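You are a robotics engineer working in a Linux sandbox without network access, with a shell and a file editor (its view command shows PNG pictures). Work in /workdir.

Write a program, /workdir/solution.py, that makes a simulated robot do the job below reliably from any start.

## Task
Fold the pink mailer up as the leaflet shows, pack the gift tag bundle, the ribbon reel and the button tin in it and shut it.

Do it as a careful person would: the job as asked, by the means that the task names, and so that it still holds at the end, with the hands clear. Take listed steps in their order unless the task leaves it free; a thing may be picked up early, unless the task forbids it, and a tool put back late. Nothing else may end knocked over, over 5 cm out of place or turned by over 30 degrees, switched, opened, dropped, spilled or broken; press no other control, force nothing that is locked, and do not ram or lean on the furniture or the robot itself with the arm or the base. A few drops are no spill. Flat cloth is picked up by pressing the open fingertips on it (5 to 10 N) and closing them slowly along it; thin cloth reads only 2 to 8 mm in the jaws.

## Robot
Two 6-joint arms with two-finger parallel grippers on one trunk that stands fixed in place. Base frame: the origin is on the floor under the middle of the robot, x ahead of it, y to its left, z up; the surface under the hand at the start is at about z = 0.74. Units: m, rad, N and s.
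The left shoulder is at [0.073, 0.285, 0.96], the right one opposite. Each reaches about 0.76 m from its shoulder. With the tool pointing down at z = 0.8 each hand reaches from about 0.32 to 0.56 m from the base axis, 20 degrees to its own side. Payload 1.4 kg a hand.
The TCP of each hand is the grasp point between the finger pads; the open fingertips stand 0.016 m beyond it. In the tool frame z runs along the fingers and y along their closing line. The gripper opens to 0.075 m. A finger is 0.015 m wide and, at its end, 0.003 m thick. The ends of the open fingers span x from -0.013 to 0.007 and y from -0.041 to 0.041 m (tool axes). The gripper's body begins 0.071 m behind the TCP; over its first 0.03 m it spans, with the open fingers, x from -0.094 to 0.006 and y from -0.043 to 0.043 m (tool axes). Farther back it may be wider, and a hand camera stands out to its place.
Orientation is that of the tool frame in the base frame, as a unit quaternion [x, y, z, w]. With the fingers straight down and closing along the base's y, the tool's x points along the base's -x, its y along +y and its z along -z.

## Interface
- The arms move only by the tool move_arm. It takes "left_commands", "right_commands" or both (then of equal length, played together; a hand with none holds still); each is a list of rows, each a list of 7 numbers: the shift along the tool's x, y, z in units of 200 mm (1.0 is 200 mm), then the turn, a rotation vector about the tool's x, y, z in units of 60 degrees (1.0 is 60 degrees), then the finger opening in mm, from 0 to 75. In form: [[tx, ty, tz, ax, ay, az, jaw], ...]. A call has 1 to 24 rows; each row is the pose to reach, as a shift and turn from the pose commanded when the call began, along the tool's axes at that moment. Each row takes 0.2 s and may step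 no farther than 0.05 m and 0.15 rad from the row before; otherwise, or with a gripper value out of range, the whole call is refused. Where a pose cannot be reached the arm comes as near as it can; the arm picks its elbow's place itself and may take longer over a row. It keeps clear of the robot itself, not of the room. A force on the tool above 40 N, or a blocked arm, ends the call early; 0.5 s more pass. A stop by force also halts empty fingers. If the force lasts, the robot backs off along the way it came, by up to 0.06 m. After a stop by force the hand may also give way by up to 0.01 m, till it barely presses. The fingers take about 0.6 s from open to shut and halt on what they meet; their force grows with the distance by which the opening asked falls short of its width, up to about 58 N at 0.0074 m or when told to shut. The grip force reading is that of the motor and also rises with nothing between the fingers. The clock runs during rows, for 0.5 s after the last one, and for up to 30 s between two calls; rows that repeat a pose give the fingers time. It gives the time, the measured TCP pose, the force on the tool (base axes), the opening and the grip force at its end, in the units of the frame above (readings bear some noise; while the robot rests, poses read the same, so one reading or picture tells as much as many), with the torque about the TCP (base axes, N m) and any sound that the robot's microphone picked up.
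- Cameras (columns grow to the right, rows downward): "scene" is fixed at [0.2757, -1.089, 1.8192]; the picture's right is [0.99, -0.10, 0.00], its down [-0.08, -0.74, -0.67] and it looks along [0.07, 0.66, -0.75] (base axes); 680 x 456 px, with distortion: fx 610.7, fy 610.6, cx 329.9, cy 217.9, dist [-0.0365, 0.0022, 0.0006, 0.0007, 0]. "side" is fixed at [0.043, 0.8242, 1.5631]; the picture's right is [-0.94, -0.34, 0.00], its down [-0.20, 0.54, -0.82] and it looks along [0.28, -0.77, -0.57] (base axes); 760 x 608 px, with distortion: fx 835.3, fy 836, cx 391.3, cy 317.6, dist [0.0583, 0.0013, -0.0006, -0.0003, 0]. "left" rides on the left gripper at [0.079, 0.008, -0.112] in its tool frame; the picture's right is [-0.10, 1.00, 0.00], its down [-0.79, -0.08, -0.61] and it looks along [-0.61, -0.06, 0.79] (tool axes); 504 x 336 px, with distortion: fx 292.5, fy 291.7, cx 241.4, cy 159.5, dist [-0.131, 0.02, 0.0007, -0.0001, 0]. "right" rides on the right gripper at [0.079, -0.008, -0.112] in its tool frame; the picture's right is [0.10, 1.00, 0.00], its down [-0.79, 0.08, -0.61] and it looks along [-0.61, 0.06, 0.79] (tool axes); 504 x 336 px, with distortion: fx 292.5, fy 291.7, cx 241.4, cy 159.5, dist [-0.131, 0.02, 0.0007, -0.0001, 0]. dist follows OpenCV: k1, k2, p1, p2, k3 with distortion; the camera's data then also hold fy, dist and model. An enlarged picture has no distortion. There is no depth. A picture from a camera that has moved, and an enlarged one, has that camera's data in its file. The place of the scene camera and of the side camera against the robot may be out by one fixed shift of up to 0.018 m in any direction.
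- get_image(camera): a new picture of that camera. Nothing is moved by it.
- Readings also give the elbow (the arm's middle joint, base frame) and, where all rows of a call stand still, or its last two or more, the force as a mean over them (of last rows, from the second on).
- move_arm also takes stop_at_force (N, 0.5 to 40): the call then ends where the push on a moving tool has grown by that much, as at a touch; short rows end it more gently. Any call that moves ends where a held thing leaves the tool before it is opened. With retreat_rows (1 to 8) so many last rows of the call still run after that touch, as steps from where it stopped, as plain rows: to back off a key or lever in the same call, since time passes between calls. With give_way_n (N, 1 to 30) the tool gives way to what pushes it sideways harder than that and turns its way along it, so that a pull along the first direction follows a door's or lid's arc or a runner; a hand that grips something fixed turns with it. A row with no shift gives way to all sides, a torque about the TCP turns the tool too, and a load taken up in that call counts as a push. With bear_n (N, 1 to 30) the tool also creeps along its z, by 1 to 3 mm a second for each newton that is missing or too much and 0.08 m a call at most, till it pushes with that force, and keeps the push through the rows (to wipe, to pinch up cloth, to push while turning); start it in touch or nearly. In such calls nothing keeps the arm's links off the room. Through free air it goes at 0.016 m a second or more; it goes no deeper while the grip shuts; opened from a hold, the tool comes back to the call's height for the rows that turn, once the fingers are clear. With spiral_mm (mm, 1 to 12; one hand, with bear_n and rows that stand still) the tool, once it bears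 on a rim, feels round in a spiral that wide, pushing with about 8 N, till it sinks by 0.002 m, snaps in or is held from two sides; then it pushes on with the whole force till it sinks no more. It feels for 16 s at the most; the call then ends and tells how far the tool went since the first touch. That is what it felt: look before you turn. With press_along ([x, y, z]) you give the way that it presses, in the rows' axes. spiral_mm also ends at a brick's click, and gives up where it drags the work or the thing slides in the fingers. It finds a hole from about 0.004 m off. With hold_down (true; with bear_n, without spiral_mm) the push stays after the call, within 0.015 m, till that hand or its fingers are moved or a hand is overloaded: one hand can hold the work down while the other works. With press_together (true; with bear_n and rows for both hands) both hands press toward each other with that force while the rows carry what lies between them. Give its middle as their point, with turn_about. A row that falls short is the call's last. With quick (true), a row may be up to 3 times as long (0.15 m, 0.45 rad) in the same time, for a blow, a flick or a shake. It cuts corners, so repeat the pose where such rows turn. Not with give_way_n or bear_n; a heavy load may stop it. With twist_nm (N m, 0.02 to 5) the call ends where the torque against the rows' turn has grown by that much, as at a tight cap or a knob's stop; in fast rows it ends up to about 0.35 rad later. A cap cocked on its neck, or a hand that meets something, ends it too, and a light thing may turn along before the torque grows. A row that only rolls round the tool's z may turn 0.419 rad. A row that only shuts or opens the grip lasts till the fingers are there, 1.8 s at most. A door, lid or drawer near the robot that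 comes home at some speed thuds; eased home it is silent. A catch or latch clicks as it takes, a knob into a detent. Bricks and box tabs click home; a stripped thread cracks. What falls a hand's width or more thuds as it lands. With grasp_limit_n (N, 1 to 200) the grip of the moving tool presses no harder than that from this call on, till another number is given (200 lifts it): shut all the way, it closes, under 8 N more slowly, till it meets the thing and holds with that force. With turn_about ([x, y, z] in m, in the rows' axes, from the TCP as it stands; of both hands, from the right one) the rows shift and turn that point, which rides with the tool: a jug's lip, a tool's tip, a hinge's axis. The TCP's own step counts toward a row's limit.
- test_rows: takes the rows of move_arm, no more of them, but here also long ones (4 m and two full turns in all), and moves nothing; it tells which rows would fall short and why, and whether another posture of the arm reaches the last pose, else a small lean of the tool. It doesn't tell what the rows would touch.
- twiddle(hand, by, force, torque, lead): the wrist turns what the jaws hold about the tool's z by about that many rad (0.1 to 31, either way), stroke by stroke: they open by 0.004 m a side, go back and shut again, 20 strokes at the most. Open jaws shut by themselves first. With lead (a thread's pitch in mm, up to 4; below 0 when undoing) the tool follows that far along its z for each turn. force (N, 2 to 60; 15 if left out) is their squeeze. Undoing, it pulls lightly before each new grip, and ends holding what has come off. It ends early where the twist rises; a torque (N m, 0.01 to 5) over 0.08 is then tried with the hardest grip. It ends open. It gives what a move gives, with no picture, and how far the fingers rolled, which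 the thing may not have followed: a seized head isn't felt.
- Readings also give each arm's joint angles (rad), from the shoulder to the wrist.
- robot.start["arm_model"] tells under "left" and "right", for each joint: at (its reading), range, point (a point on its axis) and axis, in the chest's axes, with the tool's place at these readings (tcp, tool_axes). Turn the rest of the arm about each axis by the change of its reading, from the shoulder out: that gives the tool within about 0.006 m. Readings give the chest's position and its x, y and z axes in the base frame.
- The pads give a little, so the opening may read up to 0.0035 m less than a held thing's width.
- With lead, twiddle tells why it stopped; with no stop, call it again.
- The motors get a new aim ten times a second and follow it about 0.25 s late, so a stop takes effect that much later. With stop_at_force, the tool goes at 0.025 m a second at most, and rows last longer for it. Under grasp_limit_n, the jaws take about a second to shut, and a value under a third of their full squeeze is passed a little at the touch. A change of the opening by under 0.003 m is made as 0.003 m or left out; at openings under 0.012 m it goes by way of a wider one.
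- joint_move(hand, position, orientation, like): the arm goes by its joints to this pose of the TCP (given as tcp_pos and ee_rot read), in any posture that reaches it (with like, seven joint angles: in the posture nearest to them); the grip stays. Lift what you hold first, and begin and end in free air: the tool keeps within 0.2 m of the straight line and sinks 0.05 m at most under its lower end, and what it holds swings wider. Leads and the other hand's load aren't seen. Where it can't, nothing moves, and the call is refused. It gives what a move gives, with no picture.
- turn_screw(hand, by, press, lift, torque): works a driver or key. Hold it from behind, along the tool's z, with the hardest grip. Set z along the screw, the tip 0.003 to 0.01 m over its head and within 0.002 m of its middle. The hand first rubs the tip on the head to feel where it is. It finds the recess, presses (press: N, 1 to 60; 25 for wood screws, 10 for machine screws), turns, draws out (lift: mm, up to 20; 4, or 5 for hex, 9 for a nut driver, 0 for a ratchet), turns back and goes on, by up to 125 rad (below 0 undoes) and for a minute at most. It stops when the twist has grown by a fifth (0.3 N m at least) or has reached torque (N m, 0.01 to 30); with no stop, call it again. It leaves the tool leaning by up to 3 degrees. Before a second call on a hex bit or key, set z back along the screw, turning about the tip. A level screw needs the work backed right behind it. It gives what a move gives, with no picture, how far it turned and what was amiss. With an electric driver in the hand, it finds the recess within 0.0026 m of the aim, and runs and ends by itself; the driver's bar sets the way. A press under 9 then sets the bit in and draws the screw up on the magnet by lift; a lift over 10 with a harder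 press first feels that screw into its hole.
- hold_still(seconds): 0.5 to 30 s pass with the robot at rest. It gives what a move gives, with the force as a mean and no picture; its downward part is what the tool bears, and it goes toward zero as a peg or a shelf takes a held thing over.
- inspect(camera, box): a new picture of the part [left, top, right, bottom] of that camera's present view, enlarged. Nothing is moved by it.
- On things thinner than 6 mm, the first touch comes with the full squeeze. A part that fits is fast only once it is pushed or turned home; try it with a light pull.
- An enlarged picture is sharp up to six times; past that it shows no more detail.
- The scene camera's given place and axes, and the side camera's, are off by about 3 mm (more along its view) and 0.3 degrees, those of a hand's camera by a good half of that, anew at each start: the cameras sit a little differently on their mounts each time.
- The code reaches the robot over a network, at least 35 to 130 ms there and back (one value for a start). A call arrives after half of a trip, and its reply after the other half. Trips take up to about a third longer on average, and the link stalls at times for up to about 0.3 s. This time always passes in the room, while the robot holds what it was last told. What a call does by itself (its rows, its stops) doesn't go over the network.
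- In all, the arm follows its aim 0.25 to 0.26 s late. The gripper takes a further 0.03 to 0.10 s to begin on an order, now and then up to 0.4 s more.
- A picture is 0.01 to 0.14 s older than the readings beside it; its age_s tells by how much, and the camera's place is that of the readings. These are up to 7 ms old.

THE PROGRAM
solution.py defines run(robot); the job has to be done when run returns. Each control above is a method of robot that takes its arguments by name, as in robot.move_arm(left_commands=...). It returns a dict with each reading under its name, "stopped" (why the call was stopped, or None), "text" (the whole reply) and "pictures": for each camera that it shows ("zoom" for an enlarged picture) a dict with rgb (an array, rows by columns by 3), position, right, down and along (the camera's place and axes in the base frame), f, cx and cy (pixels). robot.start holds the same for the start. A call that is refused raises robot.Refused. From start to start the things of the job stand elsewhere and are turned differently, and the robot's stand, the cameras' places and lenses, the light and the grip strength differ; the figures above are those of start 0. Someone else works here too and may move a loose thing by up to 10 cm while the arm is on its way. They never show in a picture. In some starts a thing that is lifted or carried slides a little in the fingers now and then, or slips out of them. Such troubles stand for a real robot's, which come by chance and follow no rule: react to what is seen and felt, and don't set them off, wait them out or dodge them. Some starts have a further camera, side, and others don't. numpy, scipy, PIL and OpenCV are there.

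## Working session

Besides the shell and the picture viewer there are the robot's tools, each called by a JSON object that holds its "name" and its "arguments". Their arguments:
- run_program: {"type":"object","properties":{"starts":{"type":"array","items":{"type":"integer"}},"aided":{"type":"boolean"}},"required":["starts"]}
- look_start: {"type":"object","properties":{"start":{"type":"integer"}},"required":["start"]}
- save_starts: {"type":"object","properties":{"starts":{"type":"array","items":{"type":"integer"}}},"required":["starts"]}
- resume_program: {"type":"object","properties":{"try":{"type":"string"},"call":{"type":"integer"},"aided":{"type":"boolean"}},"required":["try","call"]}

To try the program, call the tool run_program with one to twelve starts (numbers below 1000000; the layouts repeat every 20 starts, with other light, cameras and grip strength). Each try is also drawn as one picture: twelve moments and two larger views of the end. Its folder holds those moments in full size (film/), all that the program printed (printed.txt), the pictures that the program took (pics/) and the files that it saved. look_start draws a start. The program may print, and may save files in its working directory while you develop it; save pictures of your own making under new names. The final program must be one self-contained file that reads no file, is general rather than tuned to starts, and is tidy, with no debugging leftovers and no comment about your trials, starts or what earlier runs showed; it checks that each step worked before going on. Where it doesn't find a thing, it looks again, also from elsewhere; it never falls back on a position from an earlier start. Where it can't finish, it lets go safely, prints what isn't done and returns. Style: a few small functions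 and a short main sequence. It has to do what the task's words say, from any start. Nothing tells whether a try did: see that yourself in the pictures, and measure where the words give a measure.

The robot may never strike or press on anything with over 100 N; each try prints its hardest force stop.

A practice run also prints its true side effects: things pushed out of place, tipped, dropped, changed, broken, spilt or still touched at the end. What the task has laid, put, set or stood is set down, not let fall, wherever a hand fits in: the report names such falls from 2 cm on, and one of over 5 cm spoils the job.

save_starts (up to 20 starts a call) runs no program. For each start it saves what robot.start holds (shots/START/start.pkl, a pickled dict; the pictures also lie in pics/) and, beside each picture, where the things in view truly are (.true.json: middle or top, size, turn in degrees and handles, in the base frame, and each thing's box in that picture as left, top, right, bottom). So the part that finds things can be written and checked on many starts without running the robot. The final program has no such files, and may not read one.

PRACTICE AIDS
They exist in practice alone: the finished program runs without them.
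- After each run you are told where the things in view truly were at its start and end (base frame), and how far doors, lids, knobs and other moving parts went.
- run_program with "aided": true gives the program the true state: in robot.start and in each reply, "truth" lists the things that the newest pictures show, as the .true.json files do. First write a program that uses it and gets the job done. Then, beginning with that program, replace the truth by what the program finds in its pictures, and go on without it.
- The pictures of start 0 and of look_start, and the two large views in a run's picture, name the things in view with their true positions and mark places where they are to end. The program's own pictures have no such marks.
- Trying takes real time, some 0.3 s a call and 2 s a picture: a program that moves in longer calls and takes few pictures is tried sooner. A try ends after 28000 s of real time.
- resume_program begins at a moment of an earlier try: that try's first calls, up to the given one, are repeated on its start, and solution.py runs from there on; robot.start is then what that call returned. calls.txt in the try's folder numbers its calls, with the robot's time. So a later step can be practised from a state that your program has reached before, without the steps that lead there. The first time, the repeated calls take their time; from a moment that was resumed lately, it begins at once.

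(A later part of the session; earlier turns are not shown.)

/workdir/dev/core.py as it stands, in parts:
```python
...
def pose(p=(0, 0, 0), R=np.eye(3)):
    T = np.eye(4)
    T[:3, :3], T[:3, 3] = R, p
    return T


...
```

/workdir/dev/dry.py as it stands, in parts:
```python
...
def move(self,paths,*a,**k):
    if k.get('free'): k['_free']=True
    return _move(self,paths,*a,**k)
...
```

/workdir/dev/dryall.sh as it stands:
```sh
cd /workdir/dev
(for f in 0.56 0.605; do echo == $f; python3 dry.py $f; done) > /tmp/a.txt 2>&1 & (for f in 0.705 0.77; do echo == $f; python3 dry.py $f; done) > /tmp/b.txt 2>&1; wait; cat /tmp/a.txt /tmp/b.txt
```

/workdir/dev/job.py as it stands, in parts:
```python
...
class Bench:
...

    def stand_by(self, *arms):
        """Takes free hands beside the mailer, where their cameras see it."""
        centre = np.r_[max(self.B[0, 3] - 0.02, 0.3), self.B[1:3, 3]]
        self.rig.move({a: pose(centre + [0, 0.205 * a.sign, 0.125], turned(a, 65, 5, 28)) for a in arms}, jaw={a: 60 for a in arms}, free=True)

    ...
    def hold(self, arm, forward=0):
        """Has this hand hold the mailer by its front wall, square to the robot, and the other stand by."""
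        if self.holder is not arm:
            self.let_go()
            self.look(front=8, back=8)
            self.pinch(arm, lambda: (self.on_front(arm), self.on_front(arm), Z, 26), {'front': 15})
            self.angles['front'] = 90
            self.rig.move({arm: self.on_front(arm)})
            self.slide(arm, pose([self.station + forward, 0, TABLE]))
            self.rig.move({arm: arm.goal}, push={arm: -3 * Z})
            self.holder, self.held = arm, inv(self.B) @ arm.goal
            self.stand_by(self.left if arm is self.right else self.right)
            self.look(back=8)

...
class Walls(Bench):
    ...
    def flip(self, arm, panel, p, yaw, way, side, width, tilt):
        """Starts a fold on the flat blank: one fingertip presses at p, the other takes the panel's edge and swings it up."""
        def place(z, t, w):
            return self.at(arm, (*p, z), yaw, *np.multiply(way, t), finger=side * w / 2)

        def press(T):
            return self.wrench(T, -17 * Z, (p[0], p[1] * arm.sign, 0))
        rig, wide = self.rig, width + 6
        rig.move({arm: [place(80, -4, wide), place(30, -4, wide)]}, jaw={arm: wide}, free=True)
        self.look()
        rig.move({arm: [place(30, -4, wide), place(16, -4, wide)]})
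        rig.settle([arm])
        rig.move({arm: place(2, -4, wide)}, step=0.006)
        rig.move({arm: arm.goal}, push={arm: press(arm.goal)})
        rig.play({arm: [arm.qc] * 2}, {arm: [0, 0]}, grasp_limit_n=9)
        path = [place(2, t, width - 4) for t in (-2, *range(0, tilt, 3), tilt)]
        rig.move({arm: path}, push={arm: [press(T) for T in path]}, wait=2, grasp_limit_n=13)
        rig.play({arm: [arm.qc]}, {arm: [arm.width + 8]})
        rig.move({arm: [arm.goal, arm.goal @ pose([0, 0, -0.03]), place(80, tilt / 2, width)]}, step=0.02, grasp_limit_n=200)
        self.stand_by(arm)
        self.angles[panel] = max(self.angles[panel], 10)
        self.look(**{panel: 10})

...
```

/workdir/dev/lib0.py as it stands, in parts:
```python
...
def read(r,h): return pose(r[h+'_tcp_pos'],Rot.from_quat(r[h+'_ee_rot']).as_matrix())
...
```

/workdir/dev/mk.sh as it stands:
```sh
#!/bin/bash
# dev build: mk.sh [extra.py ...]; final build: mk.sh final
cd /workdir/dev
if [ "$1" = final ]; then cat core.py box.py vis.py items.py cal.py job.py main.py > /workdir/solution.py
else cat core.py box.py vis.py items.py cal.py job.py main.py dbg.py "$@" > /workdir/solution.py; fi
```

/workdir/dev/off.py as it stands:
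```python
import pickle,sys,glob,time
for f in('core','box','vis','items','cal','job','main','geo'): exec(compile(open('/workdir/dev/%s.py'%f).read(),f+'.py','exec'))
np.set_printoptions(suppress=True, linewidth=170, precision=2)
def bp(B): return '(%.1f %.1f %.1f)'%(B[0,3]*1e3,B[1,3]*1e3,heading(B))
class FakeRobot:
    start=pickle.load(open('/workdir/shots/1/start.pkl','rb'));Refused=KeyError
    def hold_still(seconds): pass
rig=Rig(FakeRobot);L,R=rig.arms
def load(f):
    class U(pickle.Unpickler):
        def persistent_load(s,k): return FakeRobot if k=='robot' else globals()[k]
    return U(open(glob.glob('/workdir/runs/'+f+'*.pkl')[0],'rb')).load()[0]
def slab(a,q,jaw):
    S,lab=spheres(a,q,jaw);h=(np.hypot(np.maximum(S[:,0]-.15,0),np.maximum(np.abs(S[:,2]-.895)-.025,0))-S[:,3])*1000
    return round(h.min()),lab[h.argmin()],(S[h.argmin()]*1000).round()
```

```bash
cd /workdir/dev; python3 - <<'E'
s=open('job.py').read()
s=s.replace('''    def stand_by(self, *arms):
        """Takes free hands beside the mailer, where their cameras see it."""
        centre = np.r_[max(self.B[0, 3] - 0.02, 0.3), self.B[1:3, 3]]
        self.rig.move({a: pose(centre + [0, 0.205 * a.sign, 0.125],''','''    def other(self, arm):
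        return self.left if arm is self.right else self.right

    def stand_by(self, *arms, off=0.205):
        """Takes free hands beside the mailer, where their cameras see it."""
        centre = np.r_[max(self.B[0, 3] - 0.02, 0.3), self.B[1:3, 3]]
        self.rig.move({a: pose(centre + [0, off * a.sign, 0.125],''')
s=s.replace("self.stand_by(self.left if arm is self.right else self.right)","self.stand_by(self.other(arm))")
s=s.replace('''        rig, wide = self.rig, width + 6
''','''        rig, wide = self.rig, width + 6
        if p[1] < 0:
            self.stand_by(self.other(arm), off=0.3)
''')
open('job.py','w').write(s)
E
bash dryall.sh
```

```text
== 0.56
survey                     arms=6(finger/finger)
drag                       slab=7(Lcam [ 20. 105.   3.]) boxleaf=15()
drag/stand_by              boxleaf=14()
flip                       arms=-5(finger/j5)
raise_base                 arms=14(rail/finger) slab=9(Rfinger [-118.  -25.   52.]) box=14(Rfinger:front) boxleaf=14()
raise_base/stand_by        boxleaf=14()
fold_front/pinch           boxleaf=14()
fold_front/bend            table=-7(Rrail)
fold_front/stand_by        boxleaf=6()
fold_back/pinch            boxleaf=6()
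let_go/release             arms=-1(finger/finger) boxleaf=6()
let_go/stand_by            boxleaf=6()
fold_back/bend             boxleaf=6()
fold_back/release          boxleaf=6()
seat_tab                   arms=13(finger/finger) box=8(Rfinger:flap)
start_flap                 arms=3(finger/finger)
fold_flap                  jump=9(L) arms=10(j5/finger) joint=9(RJ4)
rows 2364.5 -> 472.90000000000003 s
== 0.605
survey                     arms=6(finger/finger)
drag                       arms=15(finger/finger)
flip                       joint=9(RJ4)
raise_base                 arms=14(rail/finger) box=14(Rfinger:front) boxleaf=14()
raise_base/stand_by        boxleaf=14()
fold_front/pinch           boxleaf=14()
fold_front/bend            table=-7(Rrail)
let_go/release             arms=-1(finger/finger)
seat_tab                   arms=13(finger/finger) box=8(Rfinger:flap)
start_flap                 arms=3(finger/finger)
fold_flap                  arms=11(j5/finger) joint=9(RJ4)
rows 2278.5 -> 455.70000000000005 s
== 0.705
survey                     arms=3(finger/finger)
drag                       arms=9(finger/finger)
flip                       joint=9(LJ4)
raise_base                 arms=13(rail/finger) box=14(Rfinger:front)
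fold_front/bend            table=-7(Rrail)
let_go/release             arms=-1(finger/finger)
fold_ear                   joint=9(LJ4)
seat_tab                   arms=13(finger/finger) box=8(Rfinger:flap)
start_flap                 arms=3(finger/finger)
fold_flap                  arms=12(j5/finger) joint=9(RJ4)
rows 2262.0 -> 452.40000000000003 s
== 0.77
survey                     arms=1(finger/finger)
drag                       arms=7(finger/finger)
flip                       joint=9(LJ4) askew=3(R)
raise_base                 arms=9(rail/finger) box=14(Rfinger:front)
fold_front/bend            table=-7(Rrail)
let_go/release             arms=-1(finger/finger)
fold_ear                   joint=9(LJ4)
seat_tab                   arms=13(finger/finger) box=8(Rfinger:flap)
start_flap                 arms=3(finger/finger)
start_flap/pinch           joint=9(RJ4)
fold_flap                  jump=4(L) arms=14(j5/finger) joint=8(RJ4)
rows 2268.0 -> 453.6 s
```

```bash
cd /workdir/dev; sed -i 's/self.stand_by(self.other(arm), off=0.3)/self.stand_by(self.other(arm), off=0.33)/' job.py; python3 dry.py 0.56 | grep flip; ./mk.sh; python3 -c "import ast;ast.parse(open('/workdir/solution.py').read())"
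```

```text
(no output)
```

{"name": "run_program", "arguments": {"starts": [1,13,6,0,7,9,15,18], "aided": true}}

```text
start 1: the program ran to its end; ended at 630 s after 486 calls; force stops 0; side effects: none; picture: runs/069_start1/film.png
truly, at the start (base frame, m): pink mailer middle [0.405, -0.036, 0.741], turned -103.0 degrees; gift tag bundle middle [0.417, 0.226, 0.748], turned -166.0 degrees; pink mailer inside top [0.409, -0.037, 0.743], turned -103.0 degrees; ribbon reel middle [0.456, -0.34, 0.748], turned -132.0 degrees; button tin middle [0.591, -0.317, 0.748], turned 127.0 degrees; pink mailer front wall middle [0.329, -0.019, 0.741], turned to 0.0 degrees (shut 90.0, open 0.0); pink mailer right inner wall middle [0.366, -0.211, 0.741], turned to 0.0 degrees (shut 90.0, open 0.0); pink mailer left front ear middle [0.354, 0.09, 0.741], turned to -0.0 degrees (shut 90.0, open 0.0); pink mailer right wall top middle [0.372, -0.183, 0.741], turned to -0.0 degrees (shut 90.0, open 0.0); pink mailer right outer wall middle [0.379, -0.154, 0.741], turned to -0.0 degrees (shut 90.0, open 0.0); pink mailer right front ear middle [0.306, -0.129, 0.741], turned to -0.0 degrees (shut 90.0, open 0.0); pink mailer left outer wall middle [0.431, 0.081, 0.741], turned to -0.0 degrees (shut 90.0, open 0.0); pink mailer right back ear middle [0.455, -0.163, 0.741], turned to 0.0 degrees (shut 90.0, open 0.0); pink mailer left wall top middle [0.437, 0.11, 0.741], turned to -0.0 degrees (shut 90.0, open 0.0); pink mailer left inner wall middle [0.444, 0.138, 0.741], turned to -0.0 degrees (shut 90.0, open 0.0); pink mailer right lid wing middle [0.534, -0.169, 0.741], turned to 0.0 degrees (shut 90.0, open 0.0)
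truly, at the end (base frame, m): pink mailer middle [0.433, -0.002, 0.741], turned -90.0 degrees; gift tag bundle middle [0.42, 0.319, 0.748], turned -166.0 degrees; pink mailer inside top [0.437, -0.002, 0.743], turned -90.0 degrees; ribbon reel middle [0.456, -0.34, 0.748], turned -132.0 degrees; button tin middle [0.591, -0.317, 0.748], turned 127.0 degrees; pink mailer right lid wing middle [0.484, -0.104, 0.845], turned to 1.1 degrees (shut 90.0, open 0.0); pink mailer left lid wing middle [0.488, 0.098, 0.845], turned to -7.9 degrees (shut 90.0, open 0.0); pink mailer right wall top middle [0.432, -0.092, 0.794], turned to 94.5 degrees (shut 90.0, open 0.0); pink mailer left wall top middle [0.433, 0.088, 0.795], turned to 81.0 degrees (shut 90.0, open 0.0); pink mailer right outer wall middle [0.432, -0.096, 0.768], turned to 89.5 degrees (shut 90.0, open 0.0); pink mailer left outer wall middle [0.433, 0.091, 0.768], turned to 89.5 degrees (shut 90.0, open 0.0); pink mailer right inner wall middle [0.432, -0.089, 0.768], turned to 84.7 degrees (shut 90.0, open 0.0); pink mailer left front ear middle [0.404, 0.088, 0.767], turned to 89.4 degrees (shut 90.0, open 0.0); pink mailer left inner wall middle [0.433, 0.084, 0.77], turned to 98.1 degrees (shut 90.0, open 0.0); pink mailer right back ear middle [0.462, -0.093, 0.767], turned to 89.4 degrees (shut 90.0, open 0.0); pink mailer left back ear middle [0.463, 0.088, 0.767], turned to 89.4 degrees (shut 90.0, open 0.0)
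truly, parts that move: pink mailer front wall turns from 90 (shut) to 0 (open) degrees: 0 at the start, 0 to 153.9 on the way, 89.8 at the end; pink mailer right inner wall turns from 90 (shut) to 0 (open) degrees: 0 at the start, 0 to 110 on the way, 84.7 at the end; pink mailer left front ear turns from 90 (shut) to 0 (open) degrees: -0 at the start, -49.8 to 160.6 on the way, 89.4 at the end; pink mailer right wall top turns from 90 (shut) to 0 (open) degrees: -0 at the start, -0.8 to 98.6 on the way, 94.5 at the end; pink mailer right outer wall turns from 90 (shut) to 0 (open) degrees: -0 at the start, -0.2 to 90.5 on the way, 89.5 at the end; pink mailer right front ear turns from 90 (shut) to 0 (open) degrees: -0 at the start, -49.8 to 156.7 on the way, 89.4 at the end; pink mailer left outer wall turns from 90 (shut) to 0 (open) degrees: -0 at the start, -0.2 to 90.2 on the way, 89.5 at the end; pink mailer right back ear turns from 90 (shut) to 0 (open) degrees: 0 at the start, -22.3 to 164.3 on the way, 89.4 at the end
FAILED the gift tag bundle does not get into the mailer @ pack

start 13: the program ran to its end; ended at 646 s after 429 calls; force stops 0; side effects: mailer front is still touched; picture: runs/069_start13/film.png
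truly, at the start (base frame, m): pink mailer middle [0.382, 0.0, 0.741], turned -118.0 degrees; gift tag bundle middle [0.508, 0.306, 0.748], turned 60.0 degrees; pink mailer inside top [0.386, -0.002, 0.743], turned -118.0 degrees; ribbon reel middle [0.377, -0.276, 0.748], turned -35.0 degrees; button tin middle [0.462, -0.257, 0.748], turned 83.0 degrees; pink mailer front wall middle [0.314, 0.037, 0.741], turned to 0.0 degrees (shut 90.0, open 0.0); pink mailer left front ear middle [0.368, 0.135, 0.741], turned to -0.0 degrees (shut 90.0, open 0.0); pink mailer right inner wall middle [0.297, -0.158, 0.741], turned to 0.0 degrees (shut 90.0, open 0.0); pink mailer right back ear middle [0.397, -0.135, 0.741], turned to 0.0 degrees (shut 90.0, open 0.0); pink mailer right wall top middle [0.311, -0.132, 0.741], turned to 0.0 degrees (shut 90.0, open 0.0); pink mailer left outer wall middle [0.439, 0.105, 0.741], turned to -0.0 degrees (shut 90.0, open 0.0); pink mailer right lid wing middle [0.471, -0.163, 0.741], turned to 0.0 degrees (shut 90.0, open 0.0); pink mailer right outer wall middle [0.325, -0.106, 0.741], turned to -0.0 degrees (shut 90.0, open 0.0); pink mailer left wall top middle [0.453, 0.132, 0.741], turned to -0.0 degrees (shut 90.0, open 0.0); pink mailer right front ear middle [0.262, -0.063, 0.741], turned to -0.0 degrees (shut 90.0, open 0.0); pink mailer left inner wall middle [0.467, 0.157, 0.741], turned to 0.0 degrees (shut 90.0, open 0.0)
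truly, at the end (base frame, m): pink mailer middle [0.414, -0.006, 0.742], turned -91.0 degrees; gift tag bundle middle [0.508, 0.306, 0.748], turned 60.0 degrees; pink mailer inside top [0.418, -0.006, 0.743], turned -91.0 degrees; ribbon reel middle [0.379, -0.319, 0.748], turned -34.0 degrees; button tin middle [0.485, -0.326, 0.748], turned 83.0 degrees; pink mailer left front ear middle [0.387, 0.083, 0.767], turned to 96.0 degrees (shut 90.0, open 0.0); pink mailer front wall middle [0.363, -0.004, 0.768], turned to 89.4 degrees (shut 90.0, open 0.0); pink mailer left back ear middle [0.447, 0.085, 0.768], turned to 86.4 degrees (shut 90.0, open 0.0); pink mailer left outer wall middle [0.417, 0.114, 0.742], turned to 0.5 degrees (shut 90.0, open 0.0); pink mailer back wall middle [0.467, -0.007, 0.768], turned to 86.9 degrees (shut 90.0, open 0.0); pink mailer left wall top middle [0.418, 0.144, 0.742], turned to 0.9 degrees (shut 90.0, open 0.0); pink mailer right wall top middle [0.411, -0.133, 0.786], turned to 32.3 degrees (shut 90.0, open 0.0); pink mailer lid middle [0.472, -0.007, 0.844], turned to -0.2 degrees (shut 90.0, open 0.0); pink mailer left lid wing middle [0.477, 0.094, 0.845], turned to -8.0 degrees (shut 90.0, open 0.0); pink mailer right inner wall middle [0.412, -0.109, 0.798], turned to 78.0 degrees (shut 90.0, open 0.0); pink mailer right lid wing middle [0.469, -0.108, 0.845], turned to -1.2 degrees (shut 90.0, open 0.0)
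truly, parts that move: pink mailer front wall turns from 90 (shut) to 0 (open) degrees: 0 at the start, 0 to 153.1 on the way, 89.4 at the end; pink mailer left front ear turns from 90 (shut) to 0 (open) degrees: -0 at the start, -53.4 to 163.7 on the way, 96 at the end; pink mailer right inner wall turns from 90 (shut) to 0 (open) degrees: 0 at the start, -0.2 to 135.4 on the way, 78 at the end; pink mailer right back ear turns from 90 (shut) to 0 (open) degrees: 0 at the start, -20.9 to 160.6 on the way, 89.6 at the end; pink mailer right wall top turns from 90 (shut) to 0 (open) degrees: 0 at the start, -8.4 to 61 on the way, 32.3 at the end; pink mailer left outer wall turns from 90 (shut) to 0 (open) degrees: -0 at the start, -0.2 to 4.4 on the way, 0.5 at the end; pink mailer right lid wing turns from 90 (shut) to 0 (open) degrees: 0 at the start, -1.4 to 9.7 on the way, -1.2 at the end; pink mailer right outer wall turns from 90 (shut) to 0 (open) degrees: -0 at the start, -0.2 to 90.6 on the way, 50.8 at the end
FAILED the right side wall does not lock @ fold_sides

start 6: the program ran to its end; ended at 153 s after 129 calls; force stops 1, the hardest at 40 N; side effects: mailer is still touched; mailer front is still touched; picture: runs/069_start6/film.png
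truly, at the start (base frame, m): pink mailer middle [0.325, -0.115, 0.741], turned -77.0 degrees; gift tag bundle middle [0.388, 0.077, 0.748], turned 170.0 degrees; pink mailer inside top [0.328, -0.114, 0.743], turned -77.0 degrees; ribbon reel middle [0.343, -0.409, 0.748], turned 61.0 degrees; button tin middle [0.423, -0.36, 0.748], turned 21.0 degrees; pink mailer left outer wall middle [0.297, 0.002, 0.741], turned to -0.0 degrees (shut 90.0, open 0.0); pink mailer right front ear middle [0.275, -0.242, 0.741], turned to -0.0 degrees (shut 90.0, open 0.0); pink mailer left wall top middle [0.291, 0.031, 0.741], turned to -0.0 degrees (shut 90.0, open 0.0); pink mailer left front ear middle [0.225, -0.023, 0.741], turned to -0.0 degrees (shut 90.0, open 0.0); pink mailer left inner wall middle [0.284, 0.059, 0.741], turned to -0.0 degrees (shut 90.0, open 0.0); pink mailer right wall top middle [0.358, -0.261, 0.741], turned to -0.0 degrees (shut 90.0, open 0.0); pink mailer right inner wall middle [0.365, -0.289, 0.741], turned to 0.0 degrees (shut 90.0, open 0.0); pink mailer right outer wall middle [0.352, -0.232, 0.741], turned to -0.0 degrees (shut 90.0, open 0.0); pink mailer left back ear middle [0.374, 0.012, 0.741], turned to 0.0 degrees (shut 90.0, open 0.0); pink mailer front wall middle [0.249, -0.132, 0.741], turned to 0.0 degrees (shut 90.0, open 0.0); pink mailer back wall middle [0.401, -0.097, 0.741], turned to -0.0 degrees (shut 90.0, open 0.0)
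truly, at the end (base frame, m): pink mailer middle [0.327, -0.015, 0.741], turned -89.0 degrees; gift tag bundle middle [0.386, 0.32, 0.748], turned 172.0 degrees; pink mailer inside top [0.331, -0.015, 0.743], turned -89.0 degrees; ribbon reel middle [0.343, -0.409, 0.748], turned 61.0 degrees; button tin middle [0.423, -0.36, 0.748], turned 21.0 degrees; pink mailer front wall middle [0.249, -0.017, 0.742], turned to 0.4 degrees (shut 90.0, open 0.0); pink mailer left front ear middle [0.248, 0.095, 0.742], turned to 0.3 degrees (shut 90.0, open 0.0); pink mailer left outer wall middle [0.325, 0.105, 0.742], turned to 0.6 degrees (shut 90.0, open 0.0); pink mailer left wall top middle [0.324, 0.135, 0.742], turned to 1.0 degrees (shut 90.0, open 0.0); pink mailer left inner wall middle [0.324, 0.163, 0.749], turned to 13.9 degrees (shut 90.0, open 0.0); pink mailer left back ear middle [0.401, 0.098, 0.742], turned to 0.2 degrees (shut 90.0, open 0.0); pink mailer back wall middle [0.405, -0.014, 0.742], turned to 0.0 degrees (shut 90.0, open 0.0); pink mailer right front ear middle [0.253, -0.129, 0.742], turned to 0.1 degrees (shut 90.0, open 0.0); pink mailer right outer wall middle [0.33, -0.135, 0.742], turned to 0.0 degrees (shut 90.0, open 0.0); pink mailer right wall top middle [0.33, -0.165, 0.742], turned to -0.3 degrees (shut 90.0, open 0.0); pink mailer right back ear middle [0.406, -0.126, 0.742], turned to 0.1 degrees (shut 90.0, open 0.0)
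truly, parts that move: pink mailer left outer wall turns from 90 (shut) to 0 (open) degrees: -0 at the start, -0.2 to 0.6 on the way, 0.6 at the end; pink mailer right front ear turns from 90 (shut) to 0 (open) degrees: -0 at the start, -0 to 0.1 on the way, 0.1 at the end; pink mailer left wall top turns from 90 (shut) to 0 (open) degrees: -0 at the start, -0 to 4.7 on the way, 1 at the end; pink mailer left front ear turns from 90 (shut) to 0 (open) degrees: -0 at the start, -0 to 0.3 on the way, 0.3 at the end; pink mailer left inner wall turns from 90 (shut) to 0 (open) degrees: -0 at the start, -0 to 38.6 on the way, 13.9 at the end; pink mailer right wall top turns from 90 (shut) to 0 (open) degrees: -0 at the start, -1 to 1.5 on the way, -0.3 at the end; pink mailer right inner wall turns from 90 (shut) to 0 (open) degrees: 0 at the start, -0.6 to 40.5 on the way, 15 at the end; pink mailer right outer wall turns from 90 (shut) to 0 (open) degrees: -0 at the start, -0.2 to -0 on the way, 0 at the end
FAILED a move was cut short @ start_folds/start_fold/flip/flip/play

start 0: the program ran to its end; ended at 655 s after 502 calls; force stops 0; side effects: none; picture: runs/069_start0/film.png
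truly, at the start (base frame, m): pink mailer middle [0.334, -0.105, 0.741], turned -94.0 degrees; gift tag bundle middle [0.321, 0.162, 0.748], turned -96.0 degrees; pink mailer inside top [0.338, -0.105, 0.743], turned -94.0 degrees; ribbon reel middle [0.456, -0.371, 0.748], turned 135.0 degrees; button tin middle [0.429, -0.527, 0.748], turned -59.0 degrees; pink mailer left front ear middle [0.266, 0.013, 0.741], turned to -0.0 degrees (shut 90.0, open 0.0); pink mailer left outer wall middle [0.343, 0.015, 0.741], turned to -0.0 degrees (shut 90.0, open 0.0); pink mailer left wall top middle [0.345, 0.044, 0.741], turned to -0.0 degrees (shut 90.0, open 0.0); pink mailer left inner wall middle [0.347, 0.073, 0.741], turned to 0.0 degrees (shut 90.0, open 0.0); pink mailer front wall middle [0.256, -0.099, 0.741], turned to 0.0 degrees (shut 90.0, open 0.0); pink mailer left back ear middle [0.419, 0.001, 0.741], turned to 0.0 degrees (shut 90.0, open 0.0); pink mailer back wall middle [0.412, -0.111, 0.741], turned to -0.0 degrees (shut 90.0, open 0.0); cage door middle [0.383, -0.793, 0.8], turned -90.0 degrees; pink mailer left lid wing middle [0.496, -0.016, 0.741], turned to 0.0 degrees (shut 90.0, open 0.0); pink mailer right front ear middle [0.249, -0.211, 0.741], turned to -0.0 degrees (shut 90.0, open 0.0); pink mailer right outer wall middle [0.325, -0.225, 0.741], turned to -0.0 degrees (shut 90.0, open 0.0)
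truly, at the end (base frame, m): pink mailer middle [0.416, 0.001, 0.741], turned -90.0 degrees; gift tag bundle middle [0.335, 0.322, 0.748], turned -99.0 degrees; pink mailer inside top [0.42, 0.001, 0.743], turned -90.0 degrees; ribbon reel middle [0.456, -0.371, 0.748], turned 135.0 degrees; button tin middle [0.429, -0.527, 0.748], turned -59.0 degrees; pink mailer right lid wing middle [0.468, -0.1, 0.845], turned to 3.0 degrees (shut 90.0, open 0.0); pink mailer left lid wing middle [0.47, 0.103, 0.845], turned to -7.5 degrees (shut 90.0, open 0.0); pink mailer right wall top middle [0.417, -0.089, 0.795], turned to 87.1 degrees (shut 90.0, open 0.0); pink mailer left wall top middle [0.415, 0.091, 0.794], turned to 94.2 degrees (shut 90.0, open 0.0); pink mailer right outer wall middle [0.417, -0.092, 0.768], turned to 89.5 degrees (shut 90.0, open 0.0); pink mailer left outer wall middle [0.415, 0.095, 0.768], turned to 89.5 degrees (shut 90.0, open 0.0); pink mailer left front ear middle [0.386, 0.091, 0.767], turned to 89.4 degrees (shut 90.0, open 0.0); pink mailer right inner wall middle [0.417, -0.085, 0.769], turned to 92.2 degrees (shut 90.0, open 0.0); pink mailer left inner wall middle [0.415, 0.088, 0.768], turned to 85.0 degrees (shut 90.0, open 0.0); pink mailer right back ear middle [0.446, -0.089, 0.767], turned to 89.4 degrees (shut 90.0, open 0.0); pink mailer left back ear middle [0.444, 0.091, 0.767], turned to 89.4 degrees (shut 90.0, open 0.0)
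truly, parts that move: pink mailer left front ear turns from 90 (shut) to 0 (open) degrees: -0 at the start, -51.5 to 160.9 on the way, 89.4 at the end; pink mailer left outer wall turns from 90 (shut) to 0 (open) degrees: -0 at the start, -0.2 to 90.4 on the way, 89.5 at the end; pink mailer left wall top turns from 90 (shut) to 0 (open) degrees: -0 at the start, -0 to 98.7 on the way, 94.2 at the end; pink mailer left inner wall turns from 90 (shut) to 0 (open) degrees: 0 at the start, -0.8 to 108.4 on the way, 85 at the end; pink mailer front wall turns from 90 (shut) to 0 (open) degrees: 0 at the start, 0 to 154.4 on the way, 90 at the end; pink mailer left back ear turns from 90 (shut) to 0 (open) degrees: 0 at the start, -37.8 to 158.8 on the way, 89.4 at the end; pink mailer back wall turns from 90 (shut) to 0 (open) degrees: -0 at the start, -0 to 150.2 on the way, 90 at the end; pink mailer left lid wing turns from 90 (shut) to 0 (open) degrees: 0 at the start, -23.4 to 13.5 on the way, -7.5 at the end
FAILED the gift tag bundle does not get into the mailer @ pack

start 7: the program ran to its end; ended at 89 s after 72 calls; force stops 0; side effects: none; picture: runs/069_start7/film.png
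truly, at the start (base frame, m): pink mailer middle [0.439, -0.23, 0.741], turned -99.0 degrees; gift tag bundle middle [0.649, 0.013, 0.748], turned -175.0 degrees; pink mailer inside top [0.443, -0.23, 0.743], turned -99.0 degrees; ribbon reel middle [0.337, -0.422, 0.748], turned 146.0 degrees; button tin middle [0.465, -0.52, 0.748], turned 70.0 degrees; pink mailer left front ear middle [0.381, -0.107, 0.741], turned to -0.0 degrees (shut 90.0, open 0.0); pink mailer right front ear middle [0.346, -0.329, 0.741], turned to -0.0 degrees (shut 90.0, open 0.0); pink mailer front wall middle [0.362, -0.218, 0.741], turned to 0.0 degrees (shut 90.0, open 0.0); pink mailer left wall top middle [0.462, -0.082, 0.741], turned to 0.0 degrees (shut 90.0, open 0.0); pink mailer left inner wall middle [0.467, -0.053, 0.741], turned to 0.0 degrees (shut 90.0, open 0.0); pink mailer left outer wall middle [0.458, -0.111, 0.741], turned to -0.0 degrees (shut 90.0, open 0.0); pink mailer right inner wall middle [0.411, -0.406, 0.741], turned to -0.0 degrees (shut 90.0, open 0.0); pink mailer right wall top middle [0.416, -0.378, 0.741], turned to -0.0 degrees (shut 90.0, open 0.0); pink mailer right outer wall middle [0.42, -0.348, 0.741], turned to -0.0 degrees (shut 90.0, open 0.0); pink mailer right back ear middle [0.497, -0.353, 0.741], turned to 0.0 degrees (shut 90.0, open 0.0); pink mailer left back ear middle [0.532, -0.131, 0.741], turned to 0.0 degrees (shut 90.0, open 0.0)
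truly, at the end (base frame, m): pink mailer middle [0.439, -0.23, 0.741], turned -99.0 degrees; gift tag bundle middle [0.649, 0.013, 0.748], turned -175.0 degrees; pink mailer inside top [0.443, -0.23, 0.743], turned -99.0 degrees; ribbon reel middle [0.337, -0.422, 0.748], turned 146.0 degrees; button tin middle [0.465, -0.52, 0.748], turned 70.0 degrees; pink mailer left inner wall middle [0.467, -0.053, 0.741], turned to 0.0 degrees (shut 90.0, open 0.0); pink mailer left lid wing middle [0.608, -0.154, 0.741], turned to 0.0 degrees (shut 90.0, open 0.0); pink mailer left back ear middle [0.532, -0.131, 0.741], turned to 0.0 degrees (shut 90.0, open 0.0); pink mailer left wall top middle [0.462, -0.082, 0.741], turned to 0.0 degrees (shut 90.0, open 0.0); pink mailer right front ear middle [0.346, -0.329, 0.741], turned to -0.0 degrees (shut 90.0, open 0.0); pink mailer left outer wall middle [0.458, -0.111, 0.741], turned to -0.0 degrees (shut 90.0, open 0.0); mailer leaflet middle [0.799, -0.145, 0.873], turned -90.0 degrees; pink mailer front wall middle [0.362, -0.218, 0.741], turned to 0.0 degrees (shut 90.0, open 0.0); pink mailer right outer wall middle [0.42, -0.348, 0.741], turned to -0.0 degrees (shut 90.0, open 0.0); pink mailer right wall top middle [0.416, -0.378, 0.741], turned to -0.0 degrees (shut 90.0, open 0.0); pink mailer right inner wall middle [0.411, -0.406, 0.741], turned to -0.0 degrees (shut 90.0, open 0.0)
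truly, parts that move: pink mailer left front ear turns from 90 (shut) to 0 (open) degrees: -0 at the start, -0 to -0 on the way, -0 at the end; pink mailer right front ear turns from 90 (shut) to 0 (open) degrees: -0 at the start, -0 to -0 on the way, -0 at the end; pink mailer front wall turns from 90 (shut) to 0 (open) degrees: 0 at the start, 0 to 0 on the way, 0 at the end; pink mailer left wall top turns from 90 (shut) to 0 (open) degrees: 0 at the start, 0 to 0 on the way, 0 at the end; pink mailer left inner wall turns from 90 (shut) to 0 (open) degrees: 0 at the start, 0 to 0 on the way, 0 at the end; pink mailer left outer wall turns from 90 (shut) to 0 (open) degrees: -0 at the start, -0 to -0 on the way, -0 at the end; pink mailer right inner wall turns from 90 (shut) to 0 (open) degrees: -0 at the start, -0 to -0 on the way, -0 at the end; pink mailer right wall top turns from 90 (shut) to 0 (open) degrees: -0 at the start, -0 to -0 on the way, -0 at the end
FAILED there is no room to fold @ lay_out/make_room

start 9: the program ran to its end; ended at 74 s after 77 calls; force stops 0; side effects: none; picture: runs/069_start9/film.png
truly, at the start (base frame, m): pink mailer middle [0.492, 0.074, 0.741], turned -134.0 degrees; gift tag bundle middle [0.577, 0.423, 0.748], turned -75.0 degrees; pink mailer inside top [0.494, 0.071, 0.743], turned -134.0 degrees; ribbon reel middle [0.42, -0.248, 0.748], turned -19.0 degrees; button tin middle [0.509, -0.257, 0.748], turned -154.0 degrees; pink mailer front wall middle [0.436, 0.128, 0.741], turned to 0.0 degrees (shut 90.0, open 0.0); pink mailer right inner wall middle [0.368, -0.055, 0.741], turned to 0.0 degrees (shut 90.0, open 0.0); pink mailer right front ear middle [0.359, 0.046, 0.741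], turned to -0.0 degrees (shut 90.0, open 0.0); pink mailer right wall top middle [0.388, -0.034, 0.741], turned to -0.0 degrees (shut 90.0, open 0.0); pink mailer right back ear middle [0.469, -0.06, 0.741], turned to 0.0 degrees (shut 90.0, open 0.0); pink mailer left front ear middle [0.514, 0.208, 0.741], turned to -0.0 degrees (shut 90.0, open 0.0); pink mailer right outer wall middle [0.408, -0.013, 0.741], turned to -0.0 degrees (shut 90.0, open 0.0); pink mailer right lid wing middle [0.533, -0.107, 0.741], turned to 0.0 degrees (shut 90.0, open 0.0); pink mailer left outer wall middle [0.575, 0.16, 0.741], turned to -0.0 degrees (shut 90.0, open 0.0); pink mailer left wall top middle [0.595, 0.182, 0.741], turned to -0.0 degrees (shut 90.0, open 0.0); pink mailer back wall middle [0.548, 0.02, 0.741], turned to -0.0 degrees (shut 90.0, open 0.0)
truly, at the end (base frame, m): pink mailer middle [0.492, 0.074, 0.741], turned -134.0 degrees; gift tag bundle middle [0.577, 0.423, 0.748], turned -75.0 degrees; pink mailer inside top [0.494, 0.071, 0.743], turned -134.0 degrees; ribbon reel middle [0.42, -0.248, 0.748], turned -19.0 degrees; button tin middle [0.502, -0.32, 0.748], turned -154.0 degrees; pink mailer right lid wing middle [0.533, -0.107, 0.741], turned to 0.0 degrees (shut 90.0, open 0.0); pink mailer right back ear middle [0.469, -0.06, 0.741], turned to 0.0 degrees (shut 90.0, open 0.0); pink mailer right inner wall middle [0.368, -0.055, 0.741], turned to 0.0 degrees (shut 90.0, open 0.0); pink mailer right wall top middle [0.388, -0.034, 0.741], turned to -0.0 degrees (shut 90.0, open 0.0); pink mailer right outer wall middle [0.408, -0.013, 0.741], turned to -0.0 degrees (shut 90.0, open 0.0); pink mailer lid middle [0.603, -0.033, 0.741], turned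 to -0.0 degrees (shut 90.0, open 0.0); pink mailer tuck flap middle [0.655, -0.084, 0.741], turned to -0.0 degrees (shut 90.0, open 0.0); pink mailer back wall middle [0.548, 0.02, 0.741], turned to -0.0 degrees (shut 90.0, open 0.0); pink mailer right front ear middle [0.359, 0.046, 0.741], turned to -0.0 degrees (shut 90.0, open 0.0); pink mailer front wall middle [0.436, 0.128, 0.741], turned to 0.0 degrees (shut 90.0, open 0.0); pink mailer left front ear middle [0.514, 0.208, 0.741], turned to -0.0 degrees (shut 90.0, open 0.0)
truly, parts that move: pink mailer front wall turns from 90 (shut) to 0 (open) degrees: 0 at the start, 0 to 0 on the way, 0 at the end; pink mailer right inner wall turns from 90 (shut) to 0 (open) degrees: 0 at the start, 0 to 0 on the way, 0 at the end; pink mailer right front ear turns from 90 (shut) to 0 (open) degrees: -0 at the start, -0 to -0 on the way, -0 at the end; pink mailer right wall top turns from 90 (shut) to 0 (open) degrees: -0 at the start, -0 to -0 on the way, -0 at the end; pink mailer right back ear turns from 90 (shut) to 0 (open) degrees: 0 at the start, 0 to 0 on the way, 0 at the end; pink mailer left front ear turns from 90 (shut) to 0 (open) degrees: -0 at the start, -0 to -0 on the way, -0 at the end; pink mailer right outer wall turns from 90 (shut) to 0 (open) degrees: -0 at the start, -0 to -0 on the way, -0 at the end; pink mailer right lid wing turns from 90 (shut) to 0 (open) degrees: 0 at the start, 0 to 0 on the way, 0 at the end
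FAILED there is no room to fold @ lay_out/make_room

start 15: the program ran to its end; ended at 650 s after 476 calls; force stops 0; side effects: none; picture: runs/069_start15/film.png
truly, at the start (base frame, m): pink mailer middle [0.335, 0.102, 0.741], turned -80.0 degrees; gift tag bundle middle [0.433, 0.305, 0.748], turned 99.0 degrees; pink mailer inside top [0.339, 0.102, 0.743], turned -80.0 degrees; ribbon reel middle [0.457, -0.144, 0.748], turned 95.0 degrees; button tin middle [0.476, -0.279, 0.748], turned 139.0 degrees; pink mailer left outer wall middle [0.314, 0.22, 0.741], turned to -0.0 degrees (shut 90.0, open 0.0); pink mailer left front ear middle [0.24, 0.199, 0.741], turned to -0.0 degrees (shut 90.0, open 0.0); pink mailer front wall middle [0.259, 0.088, 0.741], turned to -0.0 degrees (shut 90.0, open 0.0); pink mailer left wall top middle [0.309, 0.249, 0.741], turned to 0.0 degrees (shut 90.0, open 0.0); pink mailer left back ear middle [0.391, 0.226, 0.741], turned to 0.0 degrees (shut 90.0, open 0.0); pink mailer left inner wall middle [0.304, 0.278, 0.741], turned to 0.0 degrees (shut 90.0, open 0.0); pink mailer back wall middle [0.412, 0.115, 0.741], turned to -0.0 degrees (shut 90.0, open 0.0); cage door middle [0.383, -0.643, 0.8], turned -90.0 degrees; pink mailer left lid wing middle [0.47, 0.228, 0.741], turned to 0.0 degrees (shut 90.0, open 0.0); pink mailer right front ear middle [0.279, -0.022, 0.741], turned to -0.0 degrees (shut 90.0, open 0.0); cage side middle [0.443, -0.643, 0.8], turned -90.0 degrees
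truly, at the end (base frame, m): pink mailer middle [0.43, 0.001, 0.741], turned -90.0 degrees; gift tag bundle middle [0.431, -0.004, 0.751], turned 177.0 degrees; pink mailer inside top [0.434, 0.001, 0.743], turned -90.0 degrees; ribbon reel middle [0.377, -0.312, 0.748], turned 96.0 degrees; button tin middle [0.481, -0.324, 0.748], turned 140.0 degrees; pink mailer right lid wing middle [0.481, -0.101, 0.845], turned to 3.5 degrees (shut 90.0, open 0.0); pink mailer left lid wing middle [0.485, 0.102, 0.845], turned to -5.3 degrees (shut 90.0, open 0.0); pink mailer left wall top middle [0.43, 0.091, 0.795], turned to 85.4 degrees (shut 90.0, open 0.0); pink mailer right wall top middle [0.429, -0.089, 0.795], turned to 83.9 degrees (shut 90.0, open 0.0); pink mailer right front ear middle [0.4, -0.089, 0.767], turned to 89.4 degrees (shut 90.0, open 0.0); pink mailer left outer wall middle [0.43, 0.094, 0.768], turned to 89.5 degrees (shut 90.0, open 0.0); pink mailer right outer wall middle [0.429, -0.093, 0.768], turned to 89.5 degrees (shut 90.0, open 0.0); pink mailer right inner wall middle [0.429, -0.086, 0.77], turned to 95.3 degrees (shut 90.0, open 0.0); pink mailer left inner wall middle [0.43, 0.087, 0.769], turned to 93.8 degrees (shut 90.0, open 0.0); pink mailer left back ear middle [0.46, 0.091, 0.767], turned to 89.4 degrees (shut 90.0, open 0.0); pink mailer tuck flap middle [0.484, 0.0, 0.917], turned to 0.2 degrees (shut 90.0, open 0.0)
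truly, parts that move: pink mailer left outer wall turns from 90 (shut) to 0 (open) degrees: -0 at the start, -0.2 to 90.3 on the way, 89.5 at the end; pink mailer left front ear turns from 90 (shut) to 0 (open) degrees: -0 at the start, -55.4 to 165.9 on the way, 89.4 at the end; pink mailer front wall turns from 90 (shut) to 0 (open) degrees: -0 at the start, -0 to 153.7 on the way, 89.7 at the end; pink mailer left wall top turns from 90 (shut) to 0 (open) degrees: 0 at the start, 0 to 98.5 on the way, 85.4 at the end; pink mailer left back ear turns from 90 (shut) to 0 (open) degrees: 0 at the start, -40.4 to 152.8 on the way, 89.4 at the end; pink mailer left inner wall turns from 90 (shut) to 0 (open) degrees: 0 at the start, 0 to 109.3 on the way, 93.8 at the end; pink mailer back wall turns from 90 (shut) to 0 (open) degrees: -0 at the start, -0 to 150.9 on the way, 89.4 at the end; pink mailer left lid wing turns from 90 (shut) to 0 (open) degrees: 0 at the start, -21.5 to 10.9 on the way, -5.3 at the end
FAILED the gift tag bundle is not in sight @ pack/stow/find

start 18: the program ran to its end; ended at 63 s after 77 calls; force stops 0; side effects: none; picture: runs/069_start18/film.png
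truly, at the start (base frame, m): pink mailer middle [0.274, 0.033, 0.741], turned -74.0 degrees; gift tag bundle middle [0.354, 0.294, 0.748], turned 140.0 degrees; pink mailer inside top [0.278, 0.034, 0.743], turned -74.0 degrees; ribbon reel middle [0.241, -0.234, 0.748], turned 152.0 degrees; button tin middle [0.258, -0.353, 0.748], turned 28.0 degrees; pink mailer right inner wall middle [0.325, -0.138, 0.741], turned to 0.0 degrees (shut 90.0, open 0.0); pink mailer right wall top middle [0.316, -0.11, 0.741], turned to -0.0 degrees (shut 90.0, open 0.0); pink mailer right outer wall middle [0.308, -0.082, 0.741], turned to -0.0 degrees (shut 90.0, open 0.0); pink mailer right front ear middle [0.232, -0.096, 0.741], turned to -0.0 degrees (shut 90.0, open 0.0); pink mailer right back ear middle [0.379, -0.053, 0.741], turned to 0.0 degrees (shut 90.0, open 0.0); pink mailer left outer wall middle [0.241, 0.149, 0.741], turned to -0.0 degrees (shut 90.0, open 0.0); pink mailer left wall top middle [0.232, 0.177, 0.741], turned to -0.0 degrees (shut 90.0, open 0.0); pink mailer left front ear middle [0.169, 0.12, 0.741], turned to -0.0 degrees (shut 90.0, open 0.0); pink mailer left back ear middle [0.316, 0.163, 0.741], turned to 0.0 degrees (shut 90.0, open 0.0); pink mailer front wall middle [0.2, 0.012, 0.741], turned to 0.0 degrees (shut 90.0, open 0.0); pink mailer back wall middle [0.349, 0.055, 0.741], turned to -0.0 degrees (shut 90.0, open 0.0)
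truly, at the end (base frame, m): pink mailer middle [0.274, 0.033, 0.741], turned -74.0 degrees; gift tag bundle middle [0.353, 0.308, 0.748], turned 139.0 degrees; pink mailer inside top [0.278, 0.034, 0.743], turned -74.0 degrees; ribbon reel middle [0.241, -0.234, 0.748], turned 152.0 degrees; button tin middle [0.258, -0.353, 0.748], turned 28.0 degrees; pink mailer right inner wall middle [0.325, -0.138, 0.741], turned to 0.0 degrees (shut 90.0, open 0.0); pink mailer right front ear middle [0.232, -0.096, 0.741], turned to -0.0 degrees (shut 90.0, open 0.0); pink mailer right wall top middle [0.316, -0.11, 0.741], turned to -0.0 degrees (shut 90.0, open 0.0); pink mailer right outer wall middle [0.308, -0.082, 0.741], turned to -0.0 degrees (shut 90.0, open 0.0); pink mailer right back ear middle [0.379, -0.053, 0.741], turned to 0.0 degrees (shut 90.0, open 0.0); pink mailer left inner wall middle [0.224, 0.205, 0.741], turned to -0.0 degrees (shut 90.0, open 0.0); pink mailer front wall middle [0.2, 0.012, 0.741], turned to 0.0 degrees (shut 90.0, open 0.0); pink mailer left wall top middle [0.232, 0.177, 0.741], turned to -0.0 degrees (shut 90.0, open 0.0); pink mailer left back ear middle [0.316, 0.163, 0.741], turned to 0.0 degrees (shut 90.0, open 0.0); pink mailer left outer wall middle [0.241, 0.149, 0.741], turned to -0.0 degrees (shut 90.0, open 0.0); pink mailer left lid wing middle [0.395, 0.174, 0.741], turned to 0.0 degrees (shut 90.0, open 0.0)
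truly, parts that move: pink mailer right inner wall turns from 90 (shut) to 0 (open) degrees: 0 at the start, 0 to 0 on the way, 0 at the end; pink mailer right wall top turns from 90 (shut) to 0 (open) degrees: -0 at the start, -0 to -0 on the way, -0 at the end; pink mailer right outer wall turns from 90 (shut) to 0 (open) degrees: -0 at the start, -0 to -0 on the way, -0 at the end; pink mailer right front ear turns from 90 (shut) to 0 (open) degrees: -0 at the start, -0 to -0 on the way, -0 at the end; pink mailer right back ear turns from 90 (shut) to 0 (open) degrees: 0 at the start, 0 to 0 on the way, 0 at the end; pink mailer left outer wall turns from 90 (shut) to 0 (open) degrees: -0 at the start, -0 to -0 on the way, -0 at the end; pink mailer left wall top turns from 90 (shut) to 0 (open) degrees: -0 at the start, -0 to -0 on the way, -0 at the end; pink mailer left front ear turns from 90 (shut) to 0 (open) degrees: -0 at the start, -0 to -0 on the way, -0 at the end
FAILED there is no room to fold @ lay_out/make_room
```

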